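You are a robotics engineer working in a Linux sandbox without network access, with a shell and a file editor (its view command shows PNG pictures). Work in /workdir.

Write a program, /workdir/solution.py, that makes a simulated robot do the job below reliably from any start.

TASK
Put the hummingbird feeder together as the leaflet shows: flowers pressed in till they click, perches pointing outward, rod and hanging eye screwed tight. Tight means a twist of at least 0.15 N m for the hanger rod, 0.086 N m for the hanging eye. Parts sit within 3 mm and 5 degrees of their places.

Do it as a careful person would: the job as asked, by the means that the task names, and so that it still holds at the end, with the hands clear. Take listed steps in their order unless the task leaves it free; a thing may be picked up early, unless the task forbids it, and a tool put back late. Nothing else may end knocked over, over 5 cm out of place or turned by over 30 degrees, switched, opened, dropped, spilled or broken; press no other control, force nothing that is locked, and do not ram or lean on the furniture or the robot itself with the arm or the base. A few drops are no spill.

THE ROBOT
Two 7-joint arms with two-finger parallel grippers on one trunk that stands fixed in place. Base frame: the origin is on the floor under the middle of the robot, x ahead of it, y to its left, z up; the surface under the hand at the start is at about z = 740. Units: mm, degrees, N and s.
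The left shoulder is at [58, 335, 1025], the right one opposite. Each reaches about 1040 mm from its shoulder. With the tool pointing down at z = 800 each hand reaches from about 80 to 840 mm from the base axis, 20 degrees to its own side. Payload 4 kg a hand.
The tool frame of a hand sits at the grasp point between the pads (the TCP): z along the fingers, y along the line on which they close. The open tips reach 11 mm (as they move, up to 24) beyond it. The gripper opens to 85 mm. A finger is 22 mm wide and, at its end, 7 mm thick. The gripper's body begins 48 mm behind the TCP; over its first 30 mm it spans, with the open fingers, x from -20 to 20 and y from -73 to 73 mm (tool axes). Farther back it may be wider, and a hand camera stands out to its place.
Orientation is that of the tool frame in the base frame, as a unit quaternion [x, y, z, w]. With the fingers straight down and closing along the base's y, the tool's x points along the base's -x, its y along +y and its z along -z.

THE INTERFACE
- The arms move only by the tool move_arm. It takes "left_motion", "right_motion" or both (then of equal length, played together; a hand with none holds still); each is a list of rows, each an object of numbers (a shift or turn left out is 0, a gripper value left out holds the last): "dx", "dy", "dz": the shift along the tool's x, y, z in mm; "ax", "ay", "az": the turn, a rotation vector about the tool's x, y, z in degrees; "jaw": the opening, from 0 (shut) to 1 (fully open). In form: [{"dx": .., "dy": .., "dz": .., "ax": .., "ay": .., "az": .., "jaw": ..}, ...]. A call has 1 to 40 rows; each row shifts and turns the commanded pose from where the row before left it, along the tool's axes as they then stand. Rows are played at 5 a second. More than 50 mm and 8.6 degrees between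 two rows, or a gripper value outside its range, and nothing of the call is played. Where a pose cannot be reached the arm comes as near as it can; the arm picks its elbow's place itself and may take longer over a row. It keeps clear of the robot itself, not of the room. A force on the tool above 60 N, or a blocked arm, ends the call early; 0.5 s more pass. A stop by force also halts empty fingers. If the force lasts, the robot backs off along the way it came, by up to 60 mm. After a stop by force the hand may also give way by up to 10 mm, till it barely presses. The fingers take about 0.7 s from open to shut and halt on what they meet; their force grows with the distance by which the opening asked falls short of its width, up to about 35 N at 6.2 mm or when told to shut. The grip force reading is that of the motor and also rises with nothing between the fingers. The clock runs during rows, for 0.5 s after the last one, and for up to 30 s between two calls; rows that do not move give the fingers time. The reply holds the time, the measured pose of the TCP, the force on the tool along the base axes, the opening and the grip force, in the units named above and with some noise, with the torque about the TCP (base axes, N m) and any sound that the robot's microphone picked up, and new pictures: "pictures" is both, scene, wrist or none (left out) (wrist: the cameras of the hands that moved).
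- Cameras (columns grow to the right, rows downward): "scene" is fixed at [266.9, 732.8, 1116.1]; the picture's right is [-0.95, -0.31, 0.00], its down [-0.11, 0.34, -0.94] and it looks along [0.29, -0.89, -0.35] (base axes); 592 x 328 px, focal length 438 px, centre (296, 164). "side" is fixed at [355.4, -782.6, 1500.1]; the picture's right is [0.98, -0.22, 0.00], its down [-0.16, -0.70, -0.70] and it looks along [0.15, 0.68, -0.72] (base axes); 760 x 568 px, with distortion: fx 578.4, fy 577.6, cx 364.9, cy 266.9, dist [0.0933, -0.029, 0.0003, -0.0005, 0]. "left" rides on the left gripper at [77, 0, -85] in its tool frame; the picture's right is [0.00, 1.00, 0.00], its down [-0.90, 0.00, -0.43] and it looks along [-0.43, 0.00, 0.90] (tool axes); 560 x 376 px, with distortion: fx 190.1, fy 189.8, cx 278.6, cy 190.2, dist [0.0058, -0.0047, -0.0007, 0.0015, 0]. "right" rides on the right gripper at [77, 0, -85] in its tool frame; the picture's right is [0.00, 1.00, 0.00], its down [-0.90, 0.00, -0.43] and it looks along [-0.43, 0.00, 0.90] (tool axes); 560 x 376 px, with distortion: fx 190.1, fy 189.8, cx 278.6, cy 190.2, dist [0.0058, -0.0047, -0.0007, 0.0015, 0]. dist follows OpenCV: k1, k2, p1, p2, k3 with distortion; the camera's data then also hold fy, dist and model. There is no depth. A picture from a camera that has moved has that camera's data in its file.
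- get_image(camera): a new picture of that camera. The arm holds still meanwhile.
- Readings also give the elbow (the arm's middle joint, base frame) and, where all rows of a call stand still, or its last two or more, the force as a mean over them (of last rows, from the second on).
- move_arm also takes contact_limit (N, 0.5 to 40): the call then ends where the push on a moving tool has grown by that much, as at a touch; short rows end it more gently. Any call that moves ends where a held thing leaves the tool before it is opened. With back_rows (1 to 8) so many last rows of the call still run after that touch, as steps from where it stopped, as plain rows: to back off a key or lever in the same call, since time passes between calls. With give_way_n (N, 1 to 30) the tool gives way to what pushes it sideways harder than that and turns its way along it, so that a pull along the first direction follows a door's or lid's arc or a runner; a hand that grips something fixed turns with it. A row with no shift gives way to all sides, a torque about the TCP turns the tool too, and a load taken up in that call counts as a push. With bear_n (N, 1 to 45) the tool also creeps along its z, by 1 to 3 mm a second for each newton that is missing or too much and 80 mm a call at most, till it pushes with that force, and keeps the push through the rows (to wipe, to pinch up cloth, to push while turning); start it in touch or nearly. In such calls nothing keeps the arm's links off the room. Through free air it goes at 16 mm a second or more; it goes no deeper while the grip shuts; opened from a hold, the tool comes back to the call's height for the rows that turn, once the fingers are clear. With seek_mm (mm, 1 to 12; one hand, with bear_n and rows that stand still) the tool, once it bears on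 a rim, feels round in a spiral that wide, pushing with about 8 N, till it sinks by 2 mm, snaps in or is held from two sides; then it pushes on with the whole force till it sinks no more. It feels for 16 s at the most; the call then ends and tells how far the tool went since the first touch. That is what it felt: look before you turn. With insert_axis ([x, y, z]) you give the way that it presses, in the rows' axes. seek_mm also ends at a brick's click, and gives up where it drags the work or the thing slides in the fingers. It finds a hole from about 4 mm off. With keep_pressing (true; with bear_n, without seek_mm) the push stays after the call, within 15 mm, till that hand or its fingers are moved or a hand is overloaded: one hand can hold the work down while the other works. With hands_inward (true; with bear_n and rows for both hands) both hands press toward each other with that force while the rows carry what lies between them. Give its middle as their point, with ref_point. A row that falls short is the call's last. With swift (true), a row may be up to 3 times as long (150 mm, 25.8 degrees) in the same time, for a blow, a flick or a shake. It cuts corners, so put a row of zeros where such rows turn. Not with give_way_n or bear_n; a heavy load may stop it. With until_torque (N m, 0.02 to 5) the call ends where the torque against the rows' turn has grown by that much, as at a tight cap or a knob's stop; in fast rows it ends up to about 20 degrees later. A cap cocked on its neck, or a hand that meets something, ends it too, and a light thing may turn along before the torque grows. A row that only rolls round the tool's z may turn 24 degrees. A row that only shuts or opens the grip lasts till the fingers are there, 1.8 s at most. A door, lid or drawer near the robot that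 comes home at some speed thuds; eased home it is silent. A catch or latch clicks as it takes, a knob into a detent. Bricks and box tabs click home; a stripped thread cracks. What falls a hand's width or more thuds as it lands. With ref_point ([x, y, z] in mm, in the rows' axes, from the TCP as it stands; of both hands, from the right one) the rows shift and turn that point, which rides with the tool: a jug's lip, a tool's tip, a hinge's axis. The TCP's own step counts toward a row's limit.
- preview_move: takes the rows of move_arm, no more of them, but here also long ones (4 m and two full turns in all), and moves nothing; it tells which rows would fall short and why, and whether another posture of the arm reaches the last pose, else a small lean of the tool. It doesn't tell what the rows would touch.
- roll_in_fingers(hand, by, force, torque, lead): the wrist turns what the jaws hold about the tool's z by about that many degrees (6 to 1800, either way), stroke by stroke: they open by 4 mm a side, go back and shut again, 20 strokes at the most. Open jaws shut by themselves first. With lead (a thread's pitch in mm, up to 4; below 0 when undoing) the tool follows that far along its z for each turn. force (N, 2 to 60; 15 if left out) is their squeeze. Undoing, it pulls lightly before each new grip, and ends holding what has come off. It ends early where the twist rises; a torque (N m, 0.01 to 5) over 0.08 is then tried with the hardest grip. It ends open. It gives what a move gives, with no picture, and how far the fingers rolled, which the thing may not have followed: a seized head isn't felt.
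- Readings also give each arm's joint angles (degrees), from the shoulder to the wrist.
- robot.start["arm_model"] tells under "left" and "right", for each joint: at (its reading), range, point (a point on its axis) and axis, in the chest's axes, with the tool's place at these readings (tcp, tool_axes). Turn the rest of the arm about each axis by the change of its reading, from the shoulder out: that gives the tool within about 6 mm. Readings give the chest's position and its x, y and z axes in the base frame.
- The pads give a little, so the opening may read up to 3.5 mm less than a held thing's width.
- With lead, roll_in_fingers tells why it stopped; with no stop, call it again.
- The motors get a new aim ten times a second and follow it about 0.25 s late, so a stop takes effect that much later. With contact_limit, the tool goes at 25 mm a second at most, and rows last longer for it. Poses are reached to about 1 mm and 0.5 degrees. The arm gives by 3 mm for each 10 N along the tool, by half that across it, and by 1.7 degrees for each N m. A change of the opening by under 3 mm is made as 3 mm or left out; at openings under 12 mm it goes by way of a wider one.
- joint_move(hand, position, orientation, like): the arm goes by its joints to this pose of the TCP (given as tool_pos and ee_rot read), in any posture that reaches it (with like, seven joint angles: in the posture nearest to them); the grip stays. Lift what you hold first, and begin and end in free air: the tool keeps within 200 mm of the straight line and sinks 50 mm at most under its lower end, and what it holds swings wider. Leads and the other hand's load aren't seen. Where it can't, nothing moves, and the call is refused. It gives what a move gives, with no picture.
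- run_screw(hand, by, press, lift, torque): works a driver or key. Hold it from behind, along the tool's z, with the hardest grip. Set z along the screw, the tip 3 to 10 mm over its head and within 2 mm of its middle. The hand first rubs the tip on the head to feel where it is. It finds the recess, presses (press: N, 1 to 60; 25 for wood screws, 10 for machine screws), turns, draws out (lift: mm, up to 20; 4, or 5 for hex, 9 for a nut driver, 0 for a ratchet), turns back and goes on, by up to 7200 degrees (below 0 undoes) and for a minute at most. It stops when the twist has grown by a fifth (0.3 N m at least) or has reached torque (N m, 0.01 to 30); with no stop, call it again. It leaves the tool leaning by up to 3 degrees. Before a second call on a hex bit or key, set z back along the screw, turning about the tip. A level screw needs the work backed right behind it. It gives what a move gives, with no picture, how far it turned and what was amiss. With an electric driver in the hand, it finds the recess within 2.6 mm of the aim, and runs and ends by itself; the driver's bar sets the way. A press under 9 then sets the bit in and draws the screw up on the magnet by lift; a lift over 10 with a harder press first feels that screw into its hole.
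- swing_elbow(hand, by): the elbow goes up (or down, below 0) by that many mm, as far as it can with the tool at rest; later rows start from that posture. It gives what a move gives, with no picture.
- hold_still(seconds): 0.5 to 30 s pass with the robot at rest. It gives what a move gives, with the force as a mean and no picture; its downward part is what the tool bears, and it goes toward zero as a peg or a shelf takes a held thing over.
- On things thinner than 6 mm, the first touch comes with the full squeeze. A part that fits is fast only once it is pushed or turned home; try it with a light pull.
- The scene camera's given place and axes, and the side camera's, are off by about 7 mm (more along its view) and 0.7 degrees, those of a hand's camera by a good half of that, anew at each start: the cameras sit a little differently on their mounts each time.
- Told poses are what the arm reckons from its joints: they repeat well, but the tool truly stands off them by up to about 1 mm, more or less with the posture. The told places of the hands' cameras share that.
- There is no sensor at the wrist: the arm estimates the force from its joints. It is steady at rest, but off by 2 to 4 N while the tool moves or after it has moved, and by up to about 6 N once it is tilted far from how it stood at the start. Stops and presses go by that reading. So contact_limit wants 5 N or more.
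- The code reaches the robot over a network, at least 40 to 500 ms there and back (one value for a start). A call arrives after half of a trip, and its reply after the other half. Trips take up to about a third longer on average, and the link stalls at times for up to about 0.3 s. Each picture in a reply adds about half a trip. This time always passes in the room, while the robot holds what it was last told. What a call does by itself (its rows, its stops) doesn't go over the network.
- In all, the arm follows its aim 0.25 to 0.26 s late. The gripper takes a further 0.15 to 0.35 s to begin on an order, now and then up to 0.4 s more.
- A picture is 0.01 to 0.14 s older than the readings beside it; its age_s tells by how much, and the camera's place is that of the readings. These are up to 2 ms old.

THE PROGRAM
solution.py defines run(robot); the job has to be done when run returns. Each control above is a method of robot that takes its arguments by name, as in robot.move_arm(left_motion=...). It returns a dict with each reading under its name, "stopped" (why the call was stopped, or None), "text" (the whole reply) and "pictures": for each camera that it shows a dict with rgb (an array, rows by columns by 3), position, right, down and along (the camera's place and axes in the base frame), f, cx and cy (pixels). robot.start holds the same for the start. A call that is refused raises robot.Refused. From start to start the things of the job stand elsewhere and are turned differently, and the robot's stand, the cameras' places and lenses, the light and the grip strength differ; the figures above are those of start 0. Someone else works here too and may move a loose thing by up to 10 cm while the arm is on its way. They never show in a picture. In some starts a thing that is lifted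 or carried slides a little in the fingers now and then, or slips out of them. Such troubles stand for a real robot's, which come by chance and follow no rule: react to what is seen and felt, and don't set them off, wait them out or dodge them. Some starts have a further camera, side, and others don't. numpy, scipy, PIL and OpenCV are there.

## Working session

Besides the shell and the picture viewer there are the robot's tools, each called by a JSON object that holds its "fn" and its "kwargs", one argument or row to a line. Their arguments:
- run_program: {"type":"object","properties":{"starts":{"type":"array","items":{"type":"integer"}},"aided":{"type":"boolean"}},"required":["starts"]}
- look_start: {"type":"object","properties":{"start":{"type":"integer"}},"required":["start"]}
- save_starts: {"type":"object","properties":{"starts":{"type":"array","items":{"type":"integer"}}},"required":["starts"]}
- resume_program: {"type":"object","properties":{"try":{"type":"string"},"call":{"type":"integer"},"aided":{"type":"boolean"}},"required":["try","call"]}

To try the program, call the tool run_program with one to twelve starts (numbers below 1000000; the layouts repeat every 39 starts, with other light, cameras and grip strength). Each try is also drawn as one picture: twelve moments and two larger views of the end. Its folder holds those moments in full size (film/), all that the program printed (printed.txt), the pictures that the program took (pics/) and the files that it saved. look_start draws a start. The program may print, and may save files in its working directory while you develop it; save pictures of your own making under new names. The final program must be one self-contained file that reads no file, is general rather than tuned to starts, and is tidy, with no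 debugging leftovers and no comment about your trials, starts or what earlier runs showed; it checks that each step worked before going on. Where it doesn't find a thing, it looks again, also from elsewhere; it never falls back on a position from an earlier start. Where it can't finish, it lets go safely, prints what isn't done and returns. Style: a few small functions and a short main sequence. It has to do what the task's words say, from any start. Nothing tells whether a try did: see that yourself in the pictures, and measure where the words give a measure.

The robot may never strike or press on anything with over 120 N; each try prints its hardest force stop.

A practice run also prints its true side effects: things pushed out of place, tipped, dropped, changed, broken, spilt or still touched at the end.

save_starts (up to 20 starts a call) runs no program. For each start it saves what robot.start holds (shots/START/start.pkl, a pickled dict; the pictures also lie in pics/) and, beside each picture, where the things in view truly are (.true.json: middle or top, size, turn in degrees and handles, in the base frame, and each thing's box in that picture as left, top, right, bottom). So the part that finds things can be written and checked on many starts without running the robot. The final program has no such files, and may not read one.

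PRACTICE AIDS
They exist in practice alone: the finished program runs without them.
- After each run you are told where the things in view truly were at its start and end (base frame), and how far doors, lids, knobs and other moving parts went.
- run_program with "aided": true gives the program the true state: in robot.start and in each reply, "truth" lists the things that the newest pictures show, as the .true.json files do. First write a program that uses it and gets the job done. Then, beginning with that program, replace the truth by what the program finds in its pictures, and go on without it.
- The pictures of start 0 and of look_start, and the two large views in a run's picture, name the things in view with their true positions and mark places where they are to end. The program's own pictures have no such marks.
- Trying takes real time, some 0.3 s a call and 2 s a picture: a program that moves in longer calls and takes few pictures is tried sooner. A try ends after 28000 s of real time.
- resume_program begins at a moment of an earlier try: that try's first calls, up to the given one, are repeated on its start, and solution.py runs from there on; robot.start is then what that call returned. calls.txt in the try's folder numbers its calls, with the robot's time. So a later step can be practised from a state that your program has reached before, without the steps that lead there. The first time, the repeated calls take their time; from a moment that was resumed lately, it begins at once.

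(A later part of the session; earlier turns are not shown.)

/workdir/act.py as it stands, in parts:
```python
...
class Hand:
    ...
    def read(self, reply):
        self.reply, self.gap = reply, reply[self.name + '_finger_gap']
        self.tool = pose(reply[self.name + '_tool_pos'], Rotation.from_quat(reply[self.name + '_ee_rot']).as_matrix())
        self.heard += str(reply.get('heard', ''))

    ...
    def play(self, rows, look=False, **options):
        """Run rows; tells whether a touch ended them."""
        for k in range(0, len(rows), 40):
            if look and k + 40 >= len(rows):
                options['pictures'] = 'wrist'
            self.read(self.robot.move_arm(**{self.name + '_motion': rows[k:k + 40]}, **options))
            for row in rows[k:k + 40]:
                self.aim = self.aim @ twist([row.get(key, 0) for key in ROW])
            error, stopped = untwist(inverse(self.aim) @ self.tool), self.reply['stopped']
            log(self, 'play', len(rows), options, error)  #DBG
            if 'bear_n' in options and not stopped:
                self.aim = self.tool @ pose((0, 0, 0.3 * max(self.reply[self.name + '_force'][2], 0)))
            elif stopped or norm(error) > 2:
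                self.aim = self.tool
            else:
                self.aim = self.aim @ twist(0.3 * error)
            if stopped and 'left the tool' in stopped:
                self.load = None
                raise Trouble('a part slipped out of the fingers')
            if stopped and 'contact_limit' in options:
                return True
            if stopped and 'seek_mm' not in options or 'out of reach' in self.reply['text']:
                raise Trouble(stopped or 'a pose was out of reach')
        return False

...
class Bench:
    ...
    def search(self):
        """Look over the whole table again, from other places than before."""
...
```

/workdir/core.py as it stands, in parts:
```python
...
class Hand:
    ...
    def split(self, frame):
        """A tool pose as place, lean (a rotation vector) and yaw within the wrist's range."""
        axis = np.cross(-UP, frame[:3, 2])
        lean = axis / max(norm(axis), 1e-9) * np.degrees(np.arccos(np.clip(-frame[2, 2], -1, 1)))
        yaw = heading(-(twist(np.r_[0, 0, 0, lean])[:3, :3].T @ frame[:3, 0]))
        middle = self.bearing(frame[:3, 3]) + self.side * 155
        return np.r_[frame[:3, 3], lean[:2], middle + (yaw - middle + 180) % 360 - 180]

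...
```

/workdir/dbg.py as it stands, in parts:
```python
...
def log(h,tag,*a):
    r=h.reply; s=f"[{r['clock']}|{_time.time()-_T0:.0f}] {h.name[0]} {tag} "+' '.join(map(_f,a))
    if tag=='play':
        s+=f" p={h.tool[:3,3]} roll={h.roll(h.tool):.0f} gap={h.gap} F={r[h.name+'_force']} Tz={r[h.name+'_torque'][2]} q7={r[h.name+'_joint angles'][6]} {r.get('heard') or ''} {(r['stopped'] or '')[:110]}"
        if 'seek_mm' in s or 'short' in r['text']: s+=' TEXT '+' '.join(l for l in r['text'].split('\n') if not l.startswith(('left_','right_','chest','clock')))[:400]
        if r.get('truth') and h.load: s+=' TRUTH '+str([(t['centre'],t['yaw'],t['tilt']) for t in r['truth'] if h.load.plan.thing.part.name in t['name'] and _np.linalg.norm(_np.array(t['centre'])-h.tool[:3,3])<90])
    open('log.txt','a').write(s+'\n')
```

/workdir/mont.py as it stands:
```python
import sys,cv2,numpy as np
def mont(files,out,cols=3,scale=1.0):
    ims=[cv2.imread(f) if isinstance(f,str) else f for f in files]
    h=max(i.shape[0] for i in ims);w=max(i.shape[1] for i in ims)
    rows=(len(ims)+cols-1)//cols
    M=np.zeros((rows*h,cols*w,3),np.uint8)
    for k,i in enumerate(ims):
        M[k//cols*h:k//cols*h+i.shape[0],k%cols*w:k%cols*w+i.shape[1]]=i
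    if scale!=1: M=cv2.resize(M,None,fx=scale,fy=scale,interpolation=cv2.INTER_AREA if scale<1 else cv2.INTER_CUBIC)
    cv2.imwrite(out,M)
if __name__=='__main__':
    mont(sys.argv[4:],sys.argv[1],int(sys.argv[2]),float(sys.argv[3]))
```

{"fn": "run_program", "kwargs": {
  "starts": [2,4,5,6,7,8,9,10],
  "aided": true
}}

```text
start 2: the program ran to its end; ended at 861 s after 305 calls; force stops 0; side effects: none; picture: runs/017_start2/film.png
truly, at the start (base frame, mm): nectar bowl middle [633.0, 68.0, 778.0], turned -89.0 degrees; feeder cover middle [489.0, 252.0, 754.0], turned -16.0 degrees; green perch middle [496.0, 4.0, 748.0], turned 166.0 degrees; green perch middle [583.0, -419.0, 748.0], turned -92.0 degrees; green perch middle [421.0, -480.0, 748.0], turned 173.0 degrees; green perch middle [582.0, -305.0, 748.0], turned 88.0 degrees; sealing washer middle [496.0, 420.0, 744.0], turned 87.0 degrees; ant moat middle [564.0, 515.0, 755.0], turned -111.0 degrees; feeder flower middle [355.0, -116.0, 750.0], turned -19.0 degrees; feeder flower middle [464.0, -96.0, 750.0], turned -14.0 degrees; feeder flower middle [667.0, -279.0, 750.0], turned -1.0 degrees; feeder flower middle [620.0, -208.0, 750.0], turned -136.0 degrees; hanger rod middle [720.0, 235.0, 804.0], turned -83.0 degrees; hanging eye middle [564.0, -69.0, 752.0], turned -164.0 degrees; feeder leaflet middle [886.0, -48.0, 873.0], turned -89.0 degrees
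truly, at the end (base frame, mm): nectar bowl middle [374.0, 118.0, 778.0], turned -104.0 degrees; feeder cover middle [374.0, 118.0, 783.0], turned -40.0 degrees; green perch middle [272.0, 107.0, 788.0], turned -168.0 degrees; green perch middle [477.0, 129.0, 788.0], turned 12.0 degrees; green perch middle [385.0, 16.0, 788.0], turned -78.0 degrees; green perch middle [364.0, 220.0, 788.0], turned 102.0 degrees; sealing washer middle [374.0, 118.0, 802.0], turned 37.0 degrees; ant moat middle [375.0, 119.0, 911.0], turned 142.0 degrees; feeder flower middle [421.0, 122.0, 792.0], turned -11.0 degrees; feeder flower middle [378.0, 71.0, 792.0], turned 49.0 degrees; feeder flower middle [370.0, 165.0, 792.0], turned 44.0 degrees; feeder flower middle [327.0, 114.0, 792.0], turned -46.0 degrees; hanger rod middle [374.0, 118.0, 870.0], turned 94.0 degrees; hanging eye middle [374.0, 118.0, 947.0], turned -108.0 degrees
Trouble: the moat did not go in.
The feeder is put together.

start 4: the program ran to its end; ended at 723 s after 283 calls; force stops 0; side effects: none; picture: runs/017_start4/film.png
truly, at the start (base frame, mm): nectar bowl middle [627.0, -139.0, 778.0], turned -91.0 degrees; feeder cover middle [691.0, 90.0, 754.0], turned 131.0 degrees; green perch middle [456.0, -227.0, 748.0], turned -25.0 degrees; green perch middle [668.0, -260.0, 748.0], turned -159.0 degrees; green perch middle [771.0, -503.0, 748.0], turned 0.0 degrees; green perch middle [454.0, -580.0, 748.0], turned -106.0 degrees; sealing washer middle [478.0, 201.0, 744.0], turned 68.0 degrees; ant moat middle [522.0, 86.0, 755.0], turned -132.0 degrees; feeder flower middle [589.0, -273.0, 750.0], turned 62.0 degrees; feeder flower middle [762.0, -202.0, 750.0], turned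 -122.0 degrees; feeder flower middle [453.0, -502.0, 750.0], turned -46.0 degrees; feeder flower middle [708.0, -405.0, 750.0], turned -70.0 degrees; hanger rod middle [719.0, 254.0, 804.0], turned -109.0 degrees; hanging eye middle [771.0, -130.0, 752.0], turned 135.0 degrees
truly, at the end (base frame, mm): nectar bowl middle [469.0, -52.0, 778.0], turned -128.0 degrees; feeder cover middle [469.0, -52.0, 783.0], turned 49.0 degrees; green perch middle [462.0, 50.0, 788.0], turned 94.0 degrees; green perch middle [366.0, -59.0, 788.0], turned -176.0 degrees; green perch middle [571.0, -46.0, 788.0], turned 3.0 degrees; green perch middle [475.0, -155.0, 788.0], turned -86.0 degrees; sealing washer middle [468.0, -52.0, 802.0], turned 0.0 degrees; ant moat middle [522.0, 86.0, 755.0], turned -132.0 degrees; feeder flower middle [472.0, -99.0, 792.0], turned 24.0 degrees; feeder flower middle [515.0, -49.0, 792.0], turned -157.0 degrees; feeder flower middle [466.0, -5.0, 792.0], turned -32.0 degrees; feeder flower middle [422.0, -55.0, 792.0], turned -128.0 degrees; hanger rod middle [469.0, -52.0, 874.0], turned -152.0 degrees; hanging eye middle [771.0, -130.0, 752.0], turned 135.0 degrees
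Trouble: the fingers missed the cover.
Trouble: the rod did not go in.
Trouble: the rod does not stand on the stud.
Trouble: found no way to take the rod.
Trouble: found no way to take the rod.
Trouble: found no way to take the rod.
Trouble: found no way to take the rod.
Trouble: found no way to take the rod.
Not done (it went wrong too often): rod, moat, eye

start 5: the program ran to its end; ended at 831 s after 286 calls; force stops 0; side effects: none; picture: runs/017_start5/film.png
truly, at the start (base frame, mm): nectar bowl middle [581.0, -185.0, 778.0], turned -109.0 degrees; feeder cover middle [447.0, 32.0, 754.0], turned 156.0 degrees; green perch middle [480.0, -504.0, 748.0], turned -36.0 degrees; green perch middle [429.0, -335.0, 748.0], turned 99.0 degrees; green perch middle [738.0, -249.0, 748.0], turned 37.0 degrees; green perch middle [675.0, -558.0, 748.0], turned -33.0 degrees; sealing washer middle [590.0, 293.0, 744.0], turned -57.0 degrees; ant moat middle [687.0, 189.0, 755.0], turned 136.0 degrees; feeder flower middle [726.0, -494.0, 750.0], turned -177.0 degrees; feeder flower middle [427.0, -216.0, 750.0], turned -82.0 degrees; feeder flower middle [601.0, -563.0, 750.0], turned -39.0 degrees; feeder flower middle [743.0, -574.0, 750.0], turned -76.0 degrees; hanger rod middle [608.0, 234.0, 804.0], turned -126.0 degrees; hanging eye middle [656.0, -343.0, 752.0], turned 147.0 degrees
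truly, at the end (base frame, mm): nectar bowl middle [332.0, 197.0, 778.0], turned -52.0 degrees; feeder cover middle [332.0, 197.0, 783.0], turned -160.0 degrees; green perch middle [426.0, 155.0, 788.0], turned -18.0 degrees; green perch middle [291.0, 102.0, 788.0], turned -108.0 degrees; green perch middle [238.0, 238.0, 788.0], turned 162.0 degrees; green perch middle [374.0, 291.0, 788.0], turned 72.0 degrees; sealing washer middle [332.0, 197.0, 802.0], turned -78.0 degrees; ant moat middle [332.0, 196.0, 911.0], turned 164.0 degrees; feeder flower middle [312.0, 154.0, 792.0], turned -30.0 degrees; feeder flower middle [375.0, 177.0, 792.0], turned -44.0 degrees; feeder flower middle [290.0, 216.0, 792.0], turned 63.0 degrees; feeder flower middle [352.0, 239.0, 792.0], turned 19.0 degrees; hanger rod middle [332.0, 197.0, 870.0], turned -72.0 degrees; hanging eye middle [331.0, 197.0, 947.0], turned -9.0 degrees
The feeder is put together.

start 6: the program ran to its end; ended at 726 s after 294 calls; force stops 0; side effects: none; picture: runs/017_start6/film.png
truly, at the start (base frame, mm): nectar bowl middle [587.0, 29.0, 778.0], turned -96.0 degrees; feeder cover middle [376.0, 114.0, 754.0], turned 144.0 degrees; green perch middle [650.0, 193.0, 748.0], turned 103.0 degrees; green perch middle [573.0, -150.0, 748.0], turned 142.0 degrees; green perch middle [395.0, -88.0, 748.0], turned -114.0 degrees; green perch middle [538.0, -469.0, 748.0], turned -160.0 degrees; sealing washer middle [380.0, 288.0, 744.0], turned -162.0 degrees; ant moat middle [464.0, 334.0, 755.0], turned -46.0 degrees; feeder flower middle [747.0, 23.0, 750.0], turned -130.0 degrees; feeder flower middle [476.0, -264.0, 758.0], turned -168.0 degrees; feeder flower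 middle [663.0, -121.0, 750.0], turned 78.0 degrees; feeder flower middle [384.0, -390.0, 750.0], turned 37.0 degrees; hanger rod middle [669.0, 309.0, 804.0], turned -112.0 degrees; hanging eye middle [746.0, -261.0, 752.0], turned 54.0 degrees; feeder leaflet middle [907.0, -27.0, 873.0], turned -85.0 degrees
truly, at the end (base frame, mm): nectar bowl middle [541.0, 44.0, 778.0], turned 36.0 degrees; feeder cover middle [542.0, 43.0, 783.0], turned -93.0 degrees; green perch middle [467.0, -27.0, 788.0], turned -131.0 degrees; green perch middle [612.0, -31.0, 788.0], turned -41.0 degrees; green perch middle [616.0, 114.0, 788.0], turned 49.0 degrees; green perch middle [471.0, 118.0, 788.0], turned 139.0 degrees; sealing washer middle [541.0, 44.0, 802.0], turned -69.0 degrees; ant moat middle [541.0, 44.0, 911.0], turned 113.0 degrees; feeder flower middle [510.0, 78.0, 792.0], turned 2.0 degrees; feeder flower middle [573.0, 9.0, 792.0], turned 11.0 degrees; feeder flower middle [507.0, 12.0, 792.0], turned -126.0 degrees; feeder flower middle [576.0, 75.0, 792.0], turned -147.0 degrees; hanger rod middle [541.0, 44.0, 870.0], turned -154.0 degrees; hanging eye middle [541.0, 44.0, 947.0], turned -72.0 degrees
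Trouble: the fingers missed the bowl.
The feeder is put together.

start 7: the program ran to its end; ended at 766 s after 287 calls; force stops 0; side effects: none; picture: runs/017_start7/film.png
truly, at the start (base frame, mm): nectar bowl middle [703.0, 53.0, 778.0], turned -71.0 degrees; feeder cover middle [501.0, 185.0, 754.0], turned 94.0 degrees; green perch middle [433.0, 20.0, 748.0], turned 175.0 degrees; green perch middle [691.0, -143.0, 748.0], turned 120.0 degrees; green perch middle [621.0, -325.0, 748.0], turned 121.0 degrees; green perch middle [713.0, -225.0, 748.0], turned 48.0 degrees; sealing washer middle [655.0, 223.0, 744.0], turned -115.0 degrees; ant moat middle [532.0, 419.0, 755.0], turned -143.0 degrees; feeder flower middle [588.0, -397.0, 750.0], turned -162.0 degrees; feeder flower middle [707.0, -330.0, 750.0], turned -1.0 degrees; feeder flower middle [352.0, -111.0, 750.0], turned -44.0 degrees; feeder flower middle [483.0, -274.0, 750.0], turned -162.0 degrees; hanger rod middle [642.0, 303.0, 804.0], turned -73.0 degrees; hanging eye middle [622.0, -81.0, 752.0], turned 176.0 degrees
truly, at the end (base frame, mm): nectar bowl middle [359.0, 163.0, 778.0], turned -83.0 degrees; feeder cover middle [359.0, 163.0, 783.0], turned 123.0 degrees; green perch middle [340.0, 62.0, 788.0], turned -95.0 degrees; green perch middle [258.0, 182.0, 788.0], turned 175.0 degrees; green perch middle [460.0, 144.0, 788.0], turned -5.0 degrees; green perch middle [378.0, 264.0, 788.0], turned 85.0 degrees; sealing washer middle [359.0, 163.0, 802.0], turned -95.0 degrees; ant moat middle [359.0, 163.0, 911.0], turned -147.0 degrees; feeder flower middle [313.0, 173.0, 792.0], turned -37.0 degrees; feeder flower middle [368.0, 209.0,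 792.0], turned 106.0 degrees; feeder flower middle [405.0, 153.0, 792.0], turned 49.0 degrees; feeder flower middle [349.0, 117.0, 792.0], turned -28.0 degrees; hanger rod middle [359.0, 163.0, 870.0], turned 137.0 degrees; hanging eye middle [359.0, 162.0, 947.0], turned 77.0 degrees
The feeder is put together.

start 8: the program ran to its end; ended at 863 s after 331 calls; force stops 0; side effects: none; picture: runs/017_start8/film.png
truly, at the start (base frame, mm): nectar bowl middle [534.0, -82.0, 778.0], turned 125.0 degrees; feeder cover middle [806.0, 162.0, 754.0], turned -69.0 degrees; green perch middle [760.0, -357.0, 748.0], turned 176.0 degrees; green perch middle [879.0, -50.0, 748.0], turned -168.0 degrees; green perch middle [750.0, -212.0, 748.0], turned -145.0 degrees; green perch middle [741.0, -428.0, 748.0], turned 173.0 degrees; sealing washer middle [665.0, 66.0, 744.0], turned 48.0 degrees; ant moat middle [625.0, 148.0, 755.0], turned -103.0 degrees; feeder flower middle [699.0, -120.0, 750.0], turned 106.0 degrees; feeder flower middle [425.0, -399.0, 750.0], turned 135.0 degrees; feeder flower middle [677.0, 11.0, 750.0], turned -107.0 degrees; feeder flower middle [879.0, -353.0, 750.0], turned 74.0 degrees; hanger rod middle [722.0, 356.0, 804.0], turned -74.0 degrees; hanging eye middle [728.0, -298.0, 752.0], turned -99.0 degrees
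truly, at the end (base frame, mm): nectar bowl middle [552.0, -37.0, 778.0], turned 118.0 degrees; feeder cover middle [552.0, -37.0, 783.0], turned -102.0 degrees; green perch middle [495.0, 49.0, 788.0], turned 124.0 degrees; green perch middle [638.0, 20.0, 788.0], turned 34.0 degrees; green perch middle [609.0, -123.0, 788.0], turned -57.0 degrees; green perch middle [466.0, -93.0, 788.0], turned -146.0 degrees; sealing washer middle [552.0, -37.0, 802.0], turned 29.0 degrees; ant moat middle [552.0, -37.0, 911.0], turned -120.0 degrees; feeder flower middle [578.0, -76.0, 792.0], turned 100.0 degrees; feeder flower middle [526.0, 3.0, 792.0], turned 171.0 degrees; feeder flower middle [591.0, -11.0, 792.0], turned -123.0 degrees; feeder flower middle [513.0, -62.0, 792.0], turned 124.0 degrees; hanger rod middle [552.0, -37.0, 870.0], turned 114.0 degrees; hanging eye middle [551.0, -37.0, 947.0], turned -46.0 degrees
The feeder is put together.

start 9: the program ran to its end; ended at 785 s after 314 calls; force stops 0; side effects: none; picture: runs/017_start9/film.png
truly, at the start (base frame, mm): nectar bowl middle [415.0, 68.0, 778.0], turned 29.0 degrees; feeder cover middle [613.0, 243.0, 754.0], turned 88.0 degrees; green perch middle [690.0, 8.0, 748.0], turned 8.0 degrees; green perch middle [619.0, -331.0, 748.0], turned 97.0 degrees; green perch middle [371.0, -166.0, 748.0], turned -136.0 degrees; green perch middle [740.0, -358.0, 748.0], turned 95.0 degrees; sealing washer middle [453.0, 304.0, 744.0], turned 163.0 degrees; ant moat middle [354.0, 288.0, 755.0], turned -84.0 degrees; feeder flower middle [496.0, -443.0, 750.0], turned -66.0 degrees; feeder flower middle [726.0, -72.0, 750.0], turned -175.0 degrees; feeder flower middle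 [388.0, -361.0, 750.0], turned 26.0 degrees; feeder flower middle [741.0, -145.0, 750.0], turned 17.0 degrees; hanger rod middle [669.0, 380.0, 804.0], turned -63.0 degrees; hanging eye middle [559.0, 37.0, 752.0], turned 47.0 degrees
truly, at the end (base frame, mm): nectar bowl middle [440.0, 86.0, 778.0], turned 21.0 degrees; feeder cover middle [440.0, 87.0, 783.0], turned 47.0 degrees; green perch middle [543.0, 92.0, 788.0], turned 9.0 degrees; green perch middle [337.0, 81.0, 788.0], turned -171.0 degrees; green perch middle [446.0, -16.0, 788.0], turned -81.0 degrees; green perch middle [434.0, 189.0, 788.0], turned 99.0 degrees; sealing washer middle [440.0, 87.0, 802.0], turned 120.0 degrees; ant moat middle [440.0, 86.0, 911.0], turned -30.0 degrees; feeder flower middle [442.0, 40.0, 792.0], turned -10.0 degrees; feeder flower middle [487.0, 88.0, 792.0], turned -149.0 degrees; feeder flower middle [438.0, 134.0, 792.0], turned 68.0 degrees; feeder flower middle [393.0, 85.0, 792.0], turned 45.0 degrees; hanger rod middle [440.0, 86.0, 870.0], turned 99.0 degrees; hanging eye middle [440.0, 86.0, 947.0], turned 78.0 degrees
Trouble: the feeder is not where it stood.
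The feeder is put together.

start 10: the program ran to its end; ended at 847 s after 322 calls; force stops 0; side effects: none; picture: runs/017_start10/film.png
truly, at the start (base frame, mm): nectar bowl middle [511.0, -29.0, 778.0], turned 87.0 degrees; feeder cover middle [566.0, 250.0, 754.0], turned -65.0 degrees; green perch middle [760.0, 96.0, 748.0], turned 146.0 degrees; green perch middle [451.0, -343.0, 748.0], turned 90.0 degrees; green perch middle [651.0, -309.0, 748.0], turned 83.0 degrees; green perch middle [485.0, -428.0, 748.0], turned -137.0 degrees; sealing washer middle [562.0, 78.0, 744.0], turned 118.0 degrees; ant moat middle [754.0, 439.0, 755.0], turned -52.0 degrees; feeder flower middle [481.0, -149.0, 750.0], turned 168.0 degrees; feeder flower middle [622.0, -108.0, 750.0], turned -119.0 degrees; feeder flower middle [723.0, -447.0, 750.0], turned -44.0 degrees; feeder flower middle [722.0, -75.0, 750.0], turned 72.0 degrees; hanger rod middle [826.0, 315.0, 804.0], turned -64.0 degrees; hanging eye middle [677.0, 107.0, 752.0], turned 62.0 degrees
truly, at the end (base frame, mm): nectar bowl middle [435.0, -11.0, 778.0], turned 26.0 degrees; feeder cover middle [436.0, -10.0, 783.0], turned -166.0 degrees; green perch middle [524.0, -63.0, 788.0], turned -31.0 degrees; green perch middle [489.0, 78.0, 788.0], turned 58.0 degrees; green perch middle [348.0, 43.0, 788.0], turned 148.0 degrees; green perch middle [382.0, -98.0, 788.0], turned -121.0 degrees; sealing washer middle [435.0, -11.0, 802.0], turned 37.0 degrees; ant moat middle [754.0, 439.0, 755.0], turned -52.0 degrees; feeder flower middle [395.0, 14.0, 792.0], turned 104.0 degrees; feeder flower middle [460.0, 30.0, 792.0], turned -153.0 degrees; feeder flower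 middle [411.0, -51.0, 792.0], turned -65.0 degrees; feeder flower middle [476.0, -35.0, 792.0], turned -45.0 degrees; hanger rod middle [435.0, -11.0, 874.0], turned 35.0 degrees; hanging eye middle [677.0, 107.0, 752.0], turned 62.0 degrees
Trouble: a part slipped out of the fingers.
Trouble: found no way to take the perch.
Trouble: the feeder is not where it stood.
Trouble: found no way to take the rod.
Trouble: found no way to take the rod.
Trouble: found no way to take the rod.
Trouble: found no way to take the rod.
Trouble: found no way to take the rod.
Trouble: found no way to take the rod.
Not done (it went wrong too often): rod, moat, eye
```

```bash
cd /workdir && cat > lv.py <<'E'
"""lv.py run t0 t1 [all]: compact log between times;  lv.py run: the troubles"""
import sys,re
L=open(f'runs/{sys.argv[1]}/log.txt').read().splitlines()
def t(l): return float(l[1:l.index('|')]) if l.startswith('[') and '|' in l[:10] else -1
def c(l):
    l=re.sub(r'\|\d+\]',']',l); l=re.sub(r' +',' ',l).replace("'swift': False",'').replace("'swift': True",'sw').replace("'pictures': 'wrist'",'pic').replace("'contact_limit'",'cl').replace('[ ','[')
    l=re.sub(r'stopped in row \d+ \(\w+ hand\): the force on the tool changed.*?lies?|stopped in row \d+ \(\w+ hand\): the force on the tool changed by as much as was asked; the commanded pose now l?','TOUCH',l)
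    l=re.sub(r' Tz=\S+ q7=\S+','',l); l=re.sub(r'(play \d+ \{.*?\}) \[.*?\]',r'\1',l); l=re.sub(r'\.0\b','',l); l=l.replace('{, ','{').replace(', }','}').replace('{}','')
    return l[:int(sys.argv[5]) if len(sys.argv)>5 else 230]
if len(sys.argv)==2: print(*[c(l) for l in L if 'TROUBLE' in l],sep='\n')
else:
    for l in L:
        if float(sys.argv[2])<=t(l)<=float(sys.argv[3]) and (len(sys.argv)>4 and re.search(sys.argv[4],l) or len(sys.argv)==4 and ' play ' not in l and ' notice ' not in l): print(c(l))
E
for s in 2 4 6 9 10; do echo == $s; python lv.py 017_start$s; done
```

```text
== 2
[634.5] l TROUBLE the moat did not go in
== 4
[88] l TROUBLE the fingers missed the cover
[374.1] l TROUBLE the rod did not go in
[486.9] l TROUBLE the rod does not stand on the stud
[529.5] r TROUBLE found no way to take the rod
[574.8] r TROUBLE found no way to take the rod
[620.9] r TROUBLE found no way to take the rod
[667.3] r TROUBLE found no way to take the rod
[715.3] r TROUBLE found no way to take the rod
== 6
[69.7] l TROUBLE the fingers missed the bowl
== 9
[632.2] l TROUBLE the feeder is not where it stood
== 10
[219.1] r TROUBLE a part slipped out of the fingers
[337.4] r TROUBLE found no way to take the perch
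[558.6] l TROUBLE the feeder is not where it stood
[601.8] r TROUBLE found no way to take the rod
[647] r TROUBLE found no way to take the rod
[695.6] r TROUBLE found no way to take the rod
[743.8] r TROUBLE found no way to take the rod
[791.9] r TROUBLE found no way to take the rod
[837.6] r TROUBLE found no way to take the rod
```

```bash
cd /workdir && python lv.py 017_start4 345 375 'play|hand|refit|inser|slide' 260; python lv.py 017_start4 395 495; python lv.py 017_start4 484 496 'play|notice' 300
```

```text
[345.5] l play 1 {pic} p=[718.3 253.8 857.4] roll=149 gap=5.7 F=[-0.3, 0.5, 0.2] 
[345.5] l in hand [-0.58 0.16 0. 0. -0.63 -0. ] 0.96
[352.3] l play 30 {pic} p=[458.7 -68.7 951.1] roll=325 gap=5.7 F=[1, 0.6, -0.5] TRUTH [([459, -67, 899], 28, 0)]
[352.3] l in hand [1.39 -1.33 -0. -0. -0.05 -0. ] 1.00
[352.3] l slide [1.97 -1.49 -0.01 0. 0.58 0. ]
[352.3] l refit [-0.15 1.68 0. 0. 0. -0.08] 0.83
[353.6] l play 3  p=[457.2 -67.6 936. ] roll=325 gap=5.7 F=[0.7, 0, 0.4] TRUTH [([457, -66, 883], 28, 0)]
[354.9] l play 3 {cl: 6} p=[457.6 -67.9 933.5] roll=325 gap=5.7 F=[0.4, 0, 1.6] TOUCHi TRUTH [([458, -66, 881], 29, 0)]
[372] l play 3 {'bear_n': 10, 'seek_mm': 4} p=[457.6 -67.3 932.9] roll=325 gap=5.2 F=[0.9, 0.5, 7.8] TEXT left joints allow a turn about the tool's z of: [350, -70] the left tool went since the first touch: [-0.1, 0.6, -0.7] TRUTH [([458, -65, 881], 25, 1)]
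[373] l play 2  p=[457.7 -65.9 933.1] roll=325 gap=5.2 F=[1.4, 0, 3.6] TRUTH [([458, -65, 881], 25, 0)]
[374.1] l play 3 {cl: 6} p=[457.3 -65.9 933.1] roll=325 gap=5.2 F=[0.8, 0.5, 0.8] TOUCHi TRUTH [([457, -65, 881], 25, 0)]
[374.1] l inserted rod 11.70
[399.9] l in hand [-0.45 -0.6 0.01 0. -0.99 0. ] 0.93
[405.3] l in hand [1.64 -1.49 0. 0. -0.08 0. ] 0.94
[405.3] l slide [2.09 -0.89 -0.02 0. 0.92 0. ]
[405.3] l refit [1.05 0.93 0. 0. 0. 0.12] 0.84
[426.9] l inserted rod 8.50
[443.7] l refit [10.23 -0.4 0. 0. 0. 3.69] 0.68
[456.8] l rod 9.90 5.30
[464.3] l refit [-6.27 0.07 0. 0. 0. 1.87] 0.83
[476.2] l rod 9.20 6.30
[483.7] l refit [7.14 14.88 0. 0. 0. 5.07] 0.73
[486.9] l TROUBLE the rod does not stand on the stud
[494] l find feeder cover[467.3 -52.1 769. ] y4 t0 s0.65 cover[467.9 -51. 769. ] y5 t0 s1.00
[494] l plan None
[485.7] l play 3 {cl: 6} p=[468. -50.5 884.1] roll=322 gap=32.3 F=[0.7, -0.9, 0.7] 
[486.9] l play 1  p=[468.1 -50.6 884.1] roll=322 gap=13.7 F=[1.2, -0.6, 0.2] 
[488.1] l play 1  p=[468.1 -50.7 884. ] roll=322 gap=26 F=[0.8, -1, 0] 
[491.3] l play 13 {sw, pic} p=[418.9 -61.1 940.1] roll=240 gap=85.3 F=[0.8, 0, 0.8] 
[494] l play 9 {sw, pic} p=[487.1 -97. 939.7] roll=337 gap=85.3 F=[1.1, 0.6, -0.9] 
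[494] l notice [eye[240.4 -623.6 755. ] y-14 t108 s0.49; eye[233.7 -734.2 751.7] y82 t90 s0.55; eye[755.8 -144.9 751.7] y135 t90 s0.83; washer[854.7 -408. 752.9] y0 t90 s0.59; washer[651.8 -211.2 752.9] y96 t90 s0.57; moat[521.5 86.1 740. ] y-2 t0 s1.01] [leaflet[846.2 -199.1 740. ] y-4 t0 s1.00; ra
```

```bash
cd /workdir && python lv.py 017_start4 405 486 'play' 200; cat > pv.py <<'E'
"""pv.py run t t t ...: montage of the hand pictures taken at those times"""
import sys,glob,re,cv2,json,numpy as np
from mont import mont
def pics(run):
    T=[(float(l[1:l.index('|')]),l.split()[1]) for l in open(f'runs/{run}/log.txt') if ' play ' in l[:25] and "'pictures'" in l]
    F=[f for f in sorted(glob.glob(f'runs/{run}/pics/*.png'),key=lambda f:int(re.search(r'/(\d+)_\w+.png',f)[1])) if '/000_' not in f]
    assert len(T)==len(F),(len(T),len(F))
    return [(t,f) for (t,h),f in zip(T,F)]
if __name__=='__main__':
    P=pics(sys.argv[1]); fs=[min(P,key=lambda p:abs(p[0]-float(t)))[1] for t in sys.argv[2:]]; print(fs)
    mont(fs,'v/m.png',2 if len(fs)<5 else 3,1.25 if len(fs)<5 else 1)
E
python pv.py 017_start4 405.3 443.7 464.3 483.7
```

```text
[405.3] l play 23 {pic} p=[457.8 -69.7 952.1] roll=325 gap=5.7 F=[2.7, 1, -1.9] TRUTH [([458, -69, 899], -28, 0)]
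[406.6] l play 3  p=[457.7 -68.4 936.7] roll=325 gap=5.7 F=[1.7, 0.6, -0.8] TRUTH [([458, -67, 884], -28, 0)]
[407.7] l play 3 {cl: 6} p=[458.1 -68. 933.7] roll=325 gap=5.7 F=[2.4, 1.5, 0.8] TOUCHi TRUTH [([458, -67, 881], -28, 0)]
[424.9] l play 3 {'bear_n': 10, 'seek_mm': 4} p=[463.8 -69. 930. ] roll=324 gap=5.7 F=[-4.1, -0.7, 6.8] TEXT left joints allow a turn about the tool's z of: [350, -70] the left tool went since the fir
[425.8] l play 2  p=[464.5 -68.2 930.2] roll=324 gap=5.7 F=[-2.1, -1.6, 2.4] TRUTH [([464, -68, 878], -31, 2)]
[426.9] l play 3 {cl: 6} p=[464.8 -68.6 930.1] roll=324 gap=5.7 F=[-1.5, -1.4, 1.1] TOUCHi TRUTH [([464, -68, 878], -31, 2)]
[435.3] l play 14 {'bear_n': 8} p=[469.2 -65. 928.7] roll=36 gap=5.7 F=[1.7, 2.5, 8] TRUTH [([468, -64, 876], 42, 1)]
[436.3] l play 2  p=[468.5 -66.4 928.8] roll=36 gap=5.7 F=[3, 2.6, 3.8] TRUTH [([468, -65, 876], 42, 1)]
[437.9] l play 1  p=[468.7 -65.9 928.6] roll=36 gap=31.9 F=[1.4, 0.4, -0.4] TRUTH [([469, -63, 876], 42, 0)]
[443.7] l play 22 {sw, pic} p=[455.5 -70.9 914.5] roll=324 gap=31.9 F=[2.8, 0.8, 0.5] 
[445.7] l play 3 {cl: 6} p=[462.2 -64.3 892.4] roll=323 gap=31.9 F=[-0.1, 0.8, 1.5] TOUCHi
[447.1] l play 1  p=[462.7 -64.1 893.5] roll=323 gap=17.2 F=[1.7, 1.2, 2.2] 
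[455.8] l play 14 {'bear_n': 8} p=[463.1 -66.8 891.8] roll=35 gap=17.2 F=[3.5, -1.9, 8.9] 
[456.8] l play 2  p=[462.4 -66.1 892.3] roll=35 gap=17.2 F=[4.2, -2, 5.3] 
[458.4] l play 1  p=[462.7 -66. 892.1] roll=35 gap=31.9 F=[1.9, -0.3, 0.2] 
[464.3] l play 23 {sw, pic} p=[464.8 -59.6 893. ] roll=324 gap=31.9 F=[0.8, -0.6, -0.1] 
[465.6] l play 3 {cl: 6} p=[464.5 -61.5 891.7] roll=324 gap=31.9 F=[1, 0, -0.9] TOUCHi
[466.8] l play 1  p=[463.5 -61. 892.1] roll=323 gap=17.2 F=[-1.4, -0.5, 2.8] 
[475.2] l play 14 {'bear_n': 8} p=[466.7 -57.8 892.8] roll=36 gap=17.6 F=[1, 5.7, 6.8] 
[476.2] l play 2  p=[465.8 -57.6 893. ] roll=36 gap=17.6 F=[2.6, 4.8, 3.3] 
[477.8] l play 1  p=[465.8 -57.5 893. ] roll=36 gap=32.3 F=[1.9, 0.4, -0.4] 
[483.7] l play 22 {sw, pic} p=[459.5 -68.9 892.6] roll=324 gap=32.3 F=[1.4, 0.9, 0.9] 
[485.7] l play 3 {cl: 6} p=[468. -50.5 884.1] roll=322 gap=32.3 F=[0.7, -0.9, 0.7] 
['runs/017_start4/pics/210_left.png', 'runs/017_start4/pics/220_left.png', 'runs/017_start4/pics/227_left.png', 'runs/017_start4/pics/233_left.png']
```

View /workdir/v/m.png

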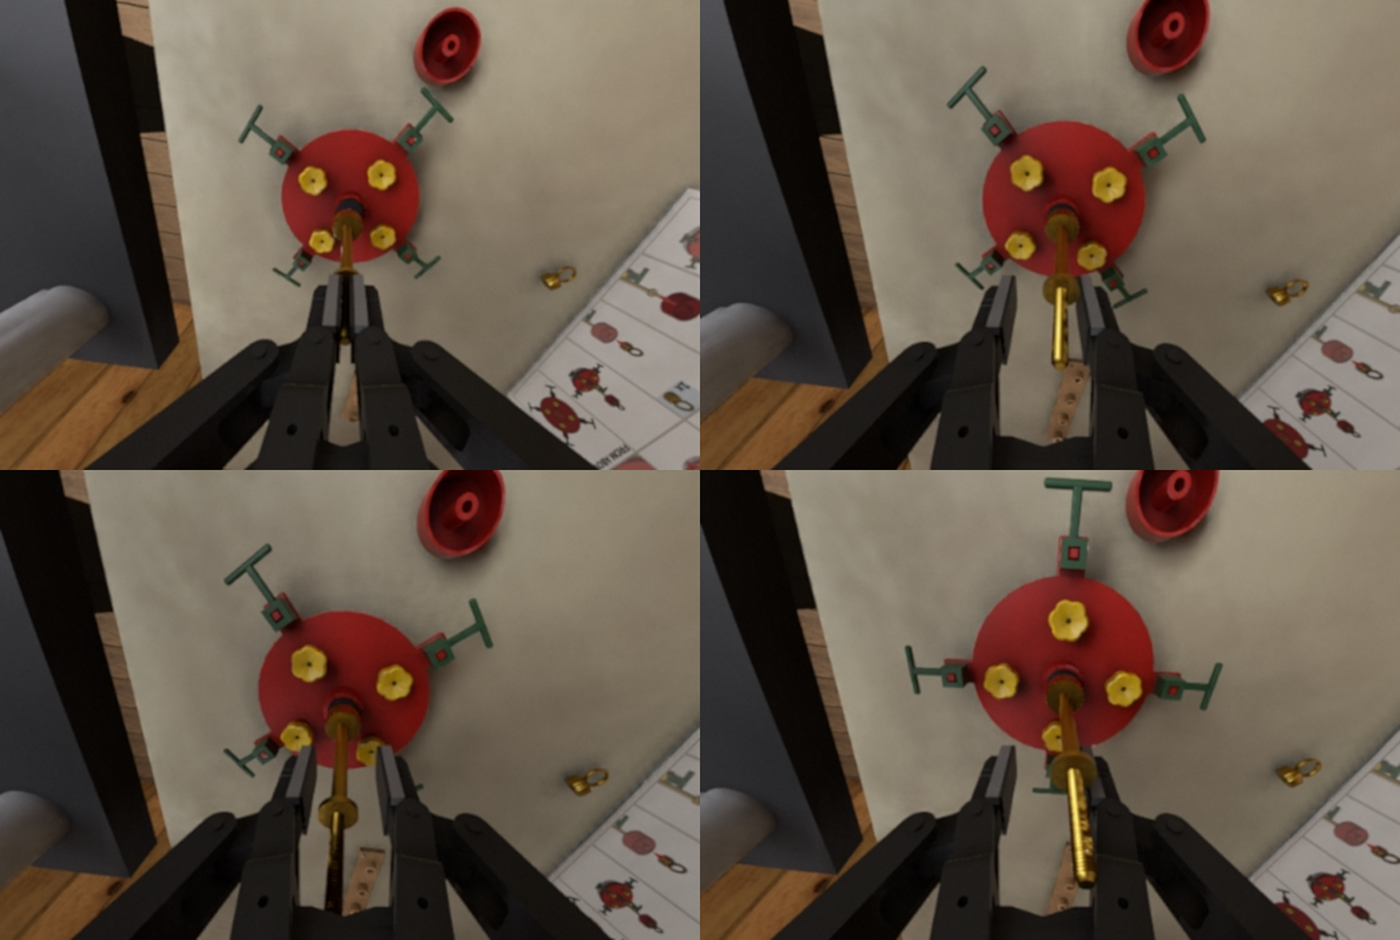

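```bash
cd /workdir && cat > t15.py <<'E'
import re,glob,numpy as np
for run in sorted(glob.glob('runs/01[47]_start*')):
    L=open(run+'/log.txt').read().splitlines(); out=[]; P=None
    for i,l in enumerate(L):
        if ' play ' in l[:25]:
            p=np.array(re.search(r' p=\[(.*?)\]',l)[1].split(),float); F=eval(re.search(r'F=(\[.*?\])',l)[1])
            if "play 14 {'bear_n'" in l:
                r=next((re.search(r'refit \[(.*?)\]',m)[1].split() for m in L[i:i+7] if 'refit' in m),[0,0])
                out.append(f"{p[0]-P[0]:.0f},{p[1]-P[1]:.0f} F{F[0]:.0f},{F[1]:.0f} r{np.hypot(float(r[0]),float(r[1])):.0f}")
            P=p
    m=[re.sub(r'\s+',' ',l.split('mount')[1]) for l in L if ' l mount' in l]
    print(run[5:],' | '.join(out[:8]),m)
E
python t15.py; python lv.py 017_start10 535 560;  python lv.py 017_start9 625 640; python lv.py 017_start2 605 636 'play|hand|refit|inser|slide'
```

```text
014_start0 1,2 F2,1 r3 | -0,-1 F-2,1 r1 | -0,0 F-2,2 r3 | 2,0 F2,1 r1 | -1,-1 F-0,-1 r0 | 0,-0 F-4,1 r2 | -0,-1 F-3,-2 r1 | 0,-1 F0,-2 r1 [' [ 3.73 3.95 -5.36 -0.33 0.07 -0.02]']
014_start1 0,-1 F-0,2 r1 | -0,-1 F1,2 r1 | 1,-0 F0,2 r1 | -0,-0 F0,1 r1 | 1,-0 F2,1 r1 | -0,-1 F1,1 r1 | -1,-1 F-1,1 r1 | -0,-1 F-0,2 r0 [' [ 5.16 -1.78 6.89 0.18 0.36 0.1 ]']
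014_start2  [' [ 1.58 0.51 -6.75 0.09 0.05 -0. ]']
014_start3 0,-1 F1,0 r0 | -0,-1 F-1,-0 r1 | -0,-1 F-0,1 r1 | -0,-1 F-1,0 r0 | -0,-1 F-1,0 r0 | 1,-0 F-1,-1 r0 | 0,-1 F0,1 r0 | -0,-2 F-2,-1 r1 [' [-1.39 -0.7 2.5 0.05 -0.14 0.05]']
017_start10 1,-2 F1,-0 r5 | -2,0 F-4,4 r9 | 2,-4 F0,-2 r10 [' [-0.22 2.24 -5.62 -0.07 -0.05 -0.19]']
017_start2 0,0 F-2,0 r1 | -0,-0 F-2,-0 r1 | -0,-1 F-2,1 r1 | 1,-0 F-1,1 r1 | 1,-0 F0,0 r0 | 1,-1 F-1,1 r0 | 1,-0 F1,2 r1 | 1,-1 F0,2 r2 [' [ 1.6 0.3 -6.62 0.06 0.04 0. ]']
017_start4 4,4 F2,2 r10 | 0,-3 F4,-2 r6 | 3,3 F1,6 r17 [' [ 1.49 -5.21 1.97 -0.27 -0.07 -0.17]']
017_start5 0,-0 F3,-1 r0 | 0,-1 F1,-2 r1 | -1,-1 F2,-2 r0 | -0,-1 F1,-1 r0 | -0,-1 F1,-2 r1 | -0,-1 F-0,-1 r0 | -0,-1 F0,-2 r1 | 0,-0 F3,-0 r0 [' [ 0.63 -0.31 0.4 -0.13 -0.07 0.23]']
017_start6 -0,0 F0,-0 r1 | 1,0 F1,-1 r1 | 1,0 F3,0 r1 | 1,0 F-1,0 r1 | 0,-0 F-0,3 r1 | -0,0 F-1,-0 r0 | 1,0 F-2,1 r1 | 0,-2 F2,-2 r3 [' [ 3.62 5.43 0.19 0.39 0.22 -0.29]']
017_start7 2,-1 F2,-0 r3 | -0,-0 F-3,1 r2 | -0,-1 F-1,1 r0 | 0,-0 F-3,0 r2 | 0,-0 F-3,1 r1 | 1,0 F1,1 r1 | 0,-0 F1,0 r0 | 1,-1 F-0,0 r2 [' [-0.76 1.7 9.32 0.5 0.12 -0.45]']
017_start8 0,-1 F-0,-3 r2 | 1,-1 F-2,1 r3 | -0,-1 F-3,1 r2 | -1,-1 F-4,1 r3 | 0,-2 F-3,2 r3 | 0,-1 F-2,0 r2 | -1,-2 F-4,-0 r1 | -1,-1 F-3,0 r2 [' [2.45 1.53 4.66 0.01 0.1 0.26]']
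017_start9 1,1 F-0,2 r4 | 0,-1 F-0,1 r1 | 1,0 F0,1 r2 | 2,0 F3,1 r2 | 1,0 F2,2 r1 | 1,-0 F1,-0 r1 | 1,0 F-2,2 r1 | 2,-0 F2,-1 r2 [' [ 0.98 -1.08 2.48 -0.25 0.38 0.26]']
[538.9] l refit [-3.33 7.99 0. 0. 0. -1.41] 0.80
[551] l rod 8.80 6.40
[558.6] l refit [8.51 -4.35 0. 0. 0. -1.02] 0.48
[558.6] l TROUBLE the feeder is not where it stood
[627.5] l in hand [1.09 1.13 0.02 0. -2.43 0. ] 1.00
[632.2] l in hand [0.46 1.06 0.03 0. -3.21 0. ] 0.75
[632.2] l slide [-0.63 -0.06 -0. -0. -0.78 0. ]
[632.2] l refit [-0.14 0.17 0. 0. 0. 1.11] 0.54
[632.2] l TROUBLE the feeder is not where it stood
[606.5] l play 1 {pic} p=[565.1 514.8 770.9] roll=236 gap=53.6 F=[0.5, 1.3, 0.1] 
[606.5] l in hand [0.32 0.95 0. 0. 0.56 0. ] 1.00
[611.4] l play 19 {pic} p=[369.2 113.7 984.1] roll=237 gap=53.6 F=[1.2, 0.7, 0.5] TRUTH [([369, 113, 968], -163, 0)]
[611.4] l in hand [0.85 0.05 0. -0. -0.57 0. ] 0.90
[611.4] l slide [0.53 -0.91 -0.01 0. -1.13 0. ]
[611.4] l refit [5.12 4.84 0. 0. 0. -9.42] 0.73
[613.3] l play 4  p=[375.7 116.5 968.8] roll=227 gap=53.6 F=[0.4, 0.4, 0.7] TRUTH [([376, 116, 953], -173, 0)]
[614.7] l play 4 {cl: 6} p=[375.8 116. 965.5] roll=227 gap=53.6 F=[0.9, 1.7, 1.6] TOUCHi TRUTH [([376, 116, 950], -173, 0)]
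[631.9] l play 3 {'bear_n': 10, 'seek_mm': 4} p=[375.8 115.8 950.7] roll=227 gap=53.1 F=[-0.1, 1.9, 1] stopped in row 3 (left hand): it sank and bears again, or is held from two sides; the commanded pose is now th TEXT left joints
[633.1] l play 2  p=[375.8 115.8 953.8] roll=226 gap=53.1 F=[-0.9, 1.7, -0.5] TRUTH [([375, 115, 939], -170, 11)]
[634.5] l play 3 {cl: 6} p=[375.5 115.3 951. ] roll=227 gap=53.1 F=[0.5, 1.5, -0.7] TOUCHi TRUTH [([375, 115, 936], -170, 11)]
[634.5] l inserted moat 26.60
```

```bash
cd /workdir && for s in 8 7; do grep -E ' (rod|eye) [-0-9]|refit' runs/017_start$s/log.txt | awk -F'[][|]' '$2>380' | sed 's/|[0-9]*\]//; s/  */ /g; s/ 0\. 0\. 0\. / /; s/refit//' | tr '\n' ' '; echo; echo; done; python - <<'E'
from pv import *
P=pics('017_start7'); 
import re
ts=[float(l[1:l.index('|')]) for l in open('runs/017_start7/log.txt') if re.search(r'\] . rod ',l)]
fs=[min((p for p in P if p[0]>t-25),key=lambda p:abs(p[0]-t-7))[1] for t in ts[-5:-1]]+[next(p for p in P if p[0]>ts[-1]+10 and 0 or p[0]>ts[-1]+13)[1]]+[P[-1][1]]
print(ts,fs); mont(fs,'v/m.png',3,1)
E
```

```text
[396.9 l  [ 1.68 -0.39 2.7 ] 0.83 [409.6 l rod 9.20 4.90 [417.1 l  [-1.04 -3.29 -1.24] 0.83 [428.9 l rod 9.50 4.60 [436.5 l  [-1.32 -1.33 1.35] 0.83 [448.1 l rod 9.10 4.80 [455.7 l  [-1.62 -2.42 0.85] 0.79 [467.4 l rod 9.10 5.20 [475.0 l  [-1.71 -2.75 0.96] 0.83 [486.7 l rod 9.10 4.20 [494.2 l  [-2.05 -1.06 -2.01] 0.85 [506.0 l rod 9.00 4.50 [513.6 l  [ 0.59 -0.39 -2.9 ] 0.86 [525.6 l rod 8.60 3.90 [533.2 l  [-0.16 -2.46 2.97] 0.86 [545.1 l rod 7.70 2.80 [552.6 l  [-0.75 -2.87 -1.84] 0.84 [564.4 l rod 7.80 3.20 [572.2 l  [-1.31 -3.33 -0.97] 0.85 [584.0 l rod 7.60 3.00 [591.6 l  [-1.22 -1. 2.27] 0.85 [603.7 l rod 7.40 3.00 [611.3 l  [-0.38 -0.58 -2.5 ] 0.85 [623.2 l rod 7.10 2.30 [631.0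 l  [-0.79 -2.27 0.98] 0.84 [643.0 l rod 6.10 1.20 [650.6 l  [-0.15 -0.39 1.84] 0.85 [662.5 l rod 5.40 1.20 [670.1 l  [-1.09 -2.46 1.14] 0.83 [677.0 l rod 5.20 0.70 [692.3 l  [-1.87 0.11 0.25] 0.80 [738.0 r  [ 0.56 1.9 -0.58] 0.76 [740.6 r inserted eye 5.70 [753.9 r  [ 0.05 -0.82 1.83] 0.69 [753.9 r eye -2 [768.1 r  [ 0.08 -0.22 -1.28] 0.72 [768.1 r eye 1 [784.1 r  [ 0.49 -0.68 2.04] 0.69 [784.1 r eye -2 [798.9 r  [ 0.09 0.24 -1.34] 0.72 [798.9 r eye 1 [815.2 r  [-0.02 -0.27 -1.84] 0.70 [815.2 r eye 2 [829.6 r  [ 0.1 0.1 -1.28] 0.70 [829.6 r eye 1 [845.9 r  [ 0.29 -0.25 2.02] 0.66 [845.9 r eye -2 [860.0 r  [ 1.44 -0.31 2.08] 0.68 [860.0 r eye -22 

[396.9 l inserted rod 6.70 [413.9 l  [-0.43 -3.01 0.15] 0.77 [427.1 l rod 9.40 4.90 [434.3 l  [1.54 1.22 1.8 ] 0.75 [446.9 l rod 8.70 3.60 [454.0 l  [ 0.01 -0.12 -2.12] 0.76 [466.7 l rod 7.80 3.00 [473.8 l  [1.51 0.31 2.62] 0.75 [486.6 l rod 7.10 2.20 [493.7 l  [ 0.7 -0.63 0.92] 0.74 [506.2 l rod 6.20 1.30 [513.2 l  [ 0.42 -0.55 1.12] 0.75 [526.2 l rod 5.30 0.70 [533.7 l  [-0.06 -0.22 2.41] 0.74 [546.1 l rod 4.60 0.10 [553.5 l  [ 0.92 -1.19 1.46] 0.76 [565.9 l rod 4.10 -0.10 [573.1 l  [ 2.12 -0.16 0.62] 0.81 [580.5 l rod 3.90 0.00 [597.8 l  [ 2.27 -0.35 -3.52] 0.78 [638.6 l  [-0. 0.26 -0.04] 0.66 [641.5 l inserted eye 4.90 [655.2 l  [ 0.46 -0.7 1.96] 0.64 [655.2 l eye -2 [669.6 l  [ 0.18 0.48 -1.78] 0.64 [669.6 l eye 2 [685.8 l  [ 1.06 -0.11 2.58] 0.61 [685.8 l eye -3 [700.4 l  [ 0.2 0.63 -1.76] 0.66 [700.4 l eye 2 [716.8 l  [ 1.15 -0.27 1.82] 0.61 [716.8 l eye -2 [731.4 l  [-0.11 0.54 -2.34] 0.63 [731.4 l eye 2 [748.2 l  [ 2.86 -1.07 0.32] 0.59 [748.2 l eye 4 [762.6 l  [ 2.32 -1.87 2.36] 0.62 [762.6 l eye 36 

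[427.1, 446.9, 466.7, 486.6, 506.2, 526.2, 546.1, 565.9, 580.5] ['runs/017_start7/pics/231_left.png', 'runs/017_start7/pics/238_left.png', 'runs/017_start7/pics/245_left.png', 'runs/017_start7/pics/251_left.png', 'runs/017_start7/pics/262_left.png', 'runs/017_start7/pics/333_left.png']
```

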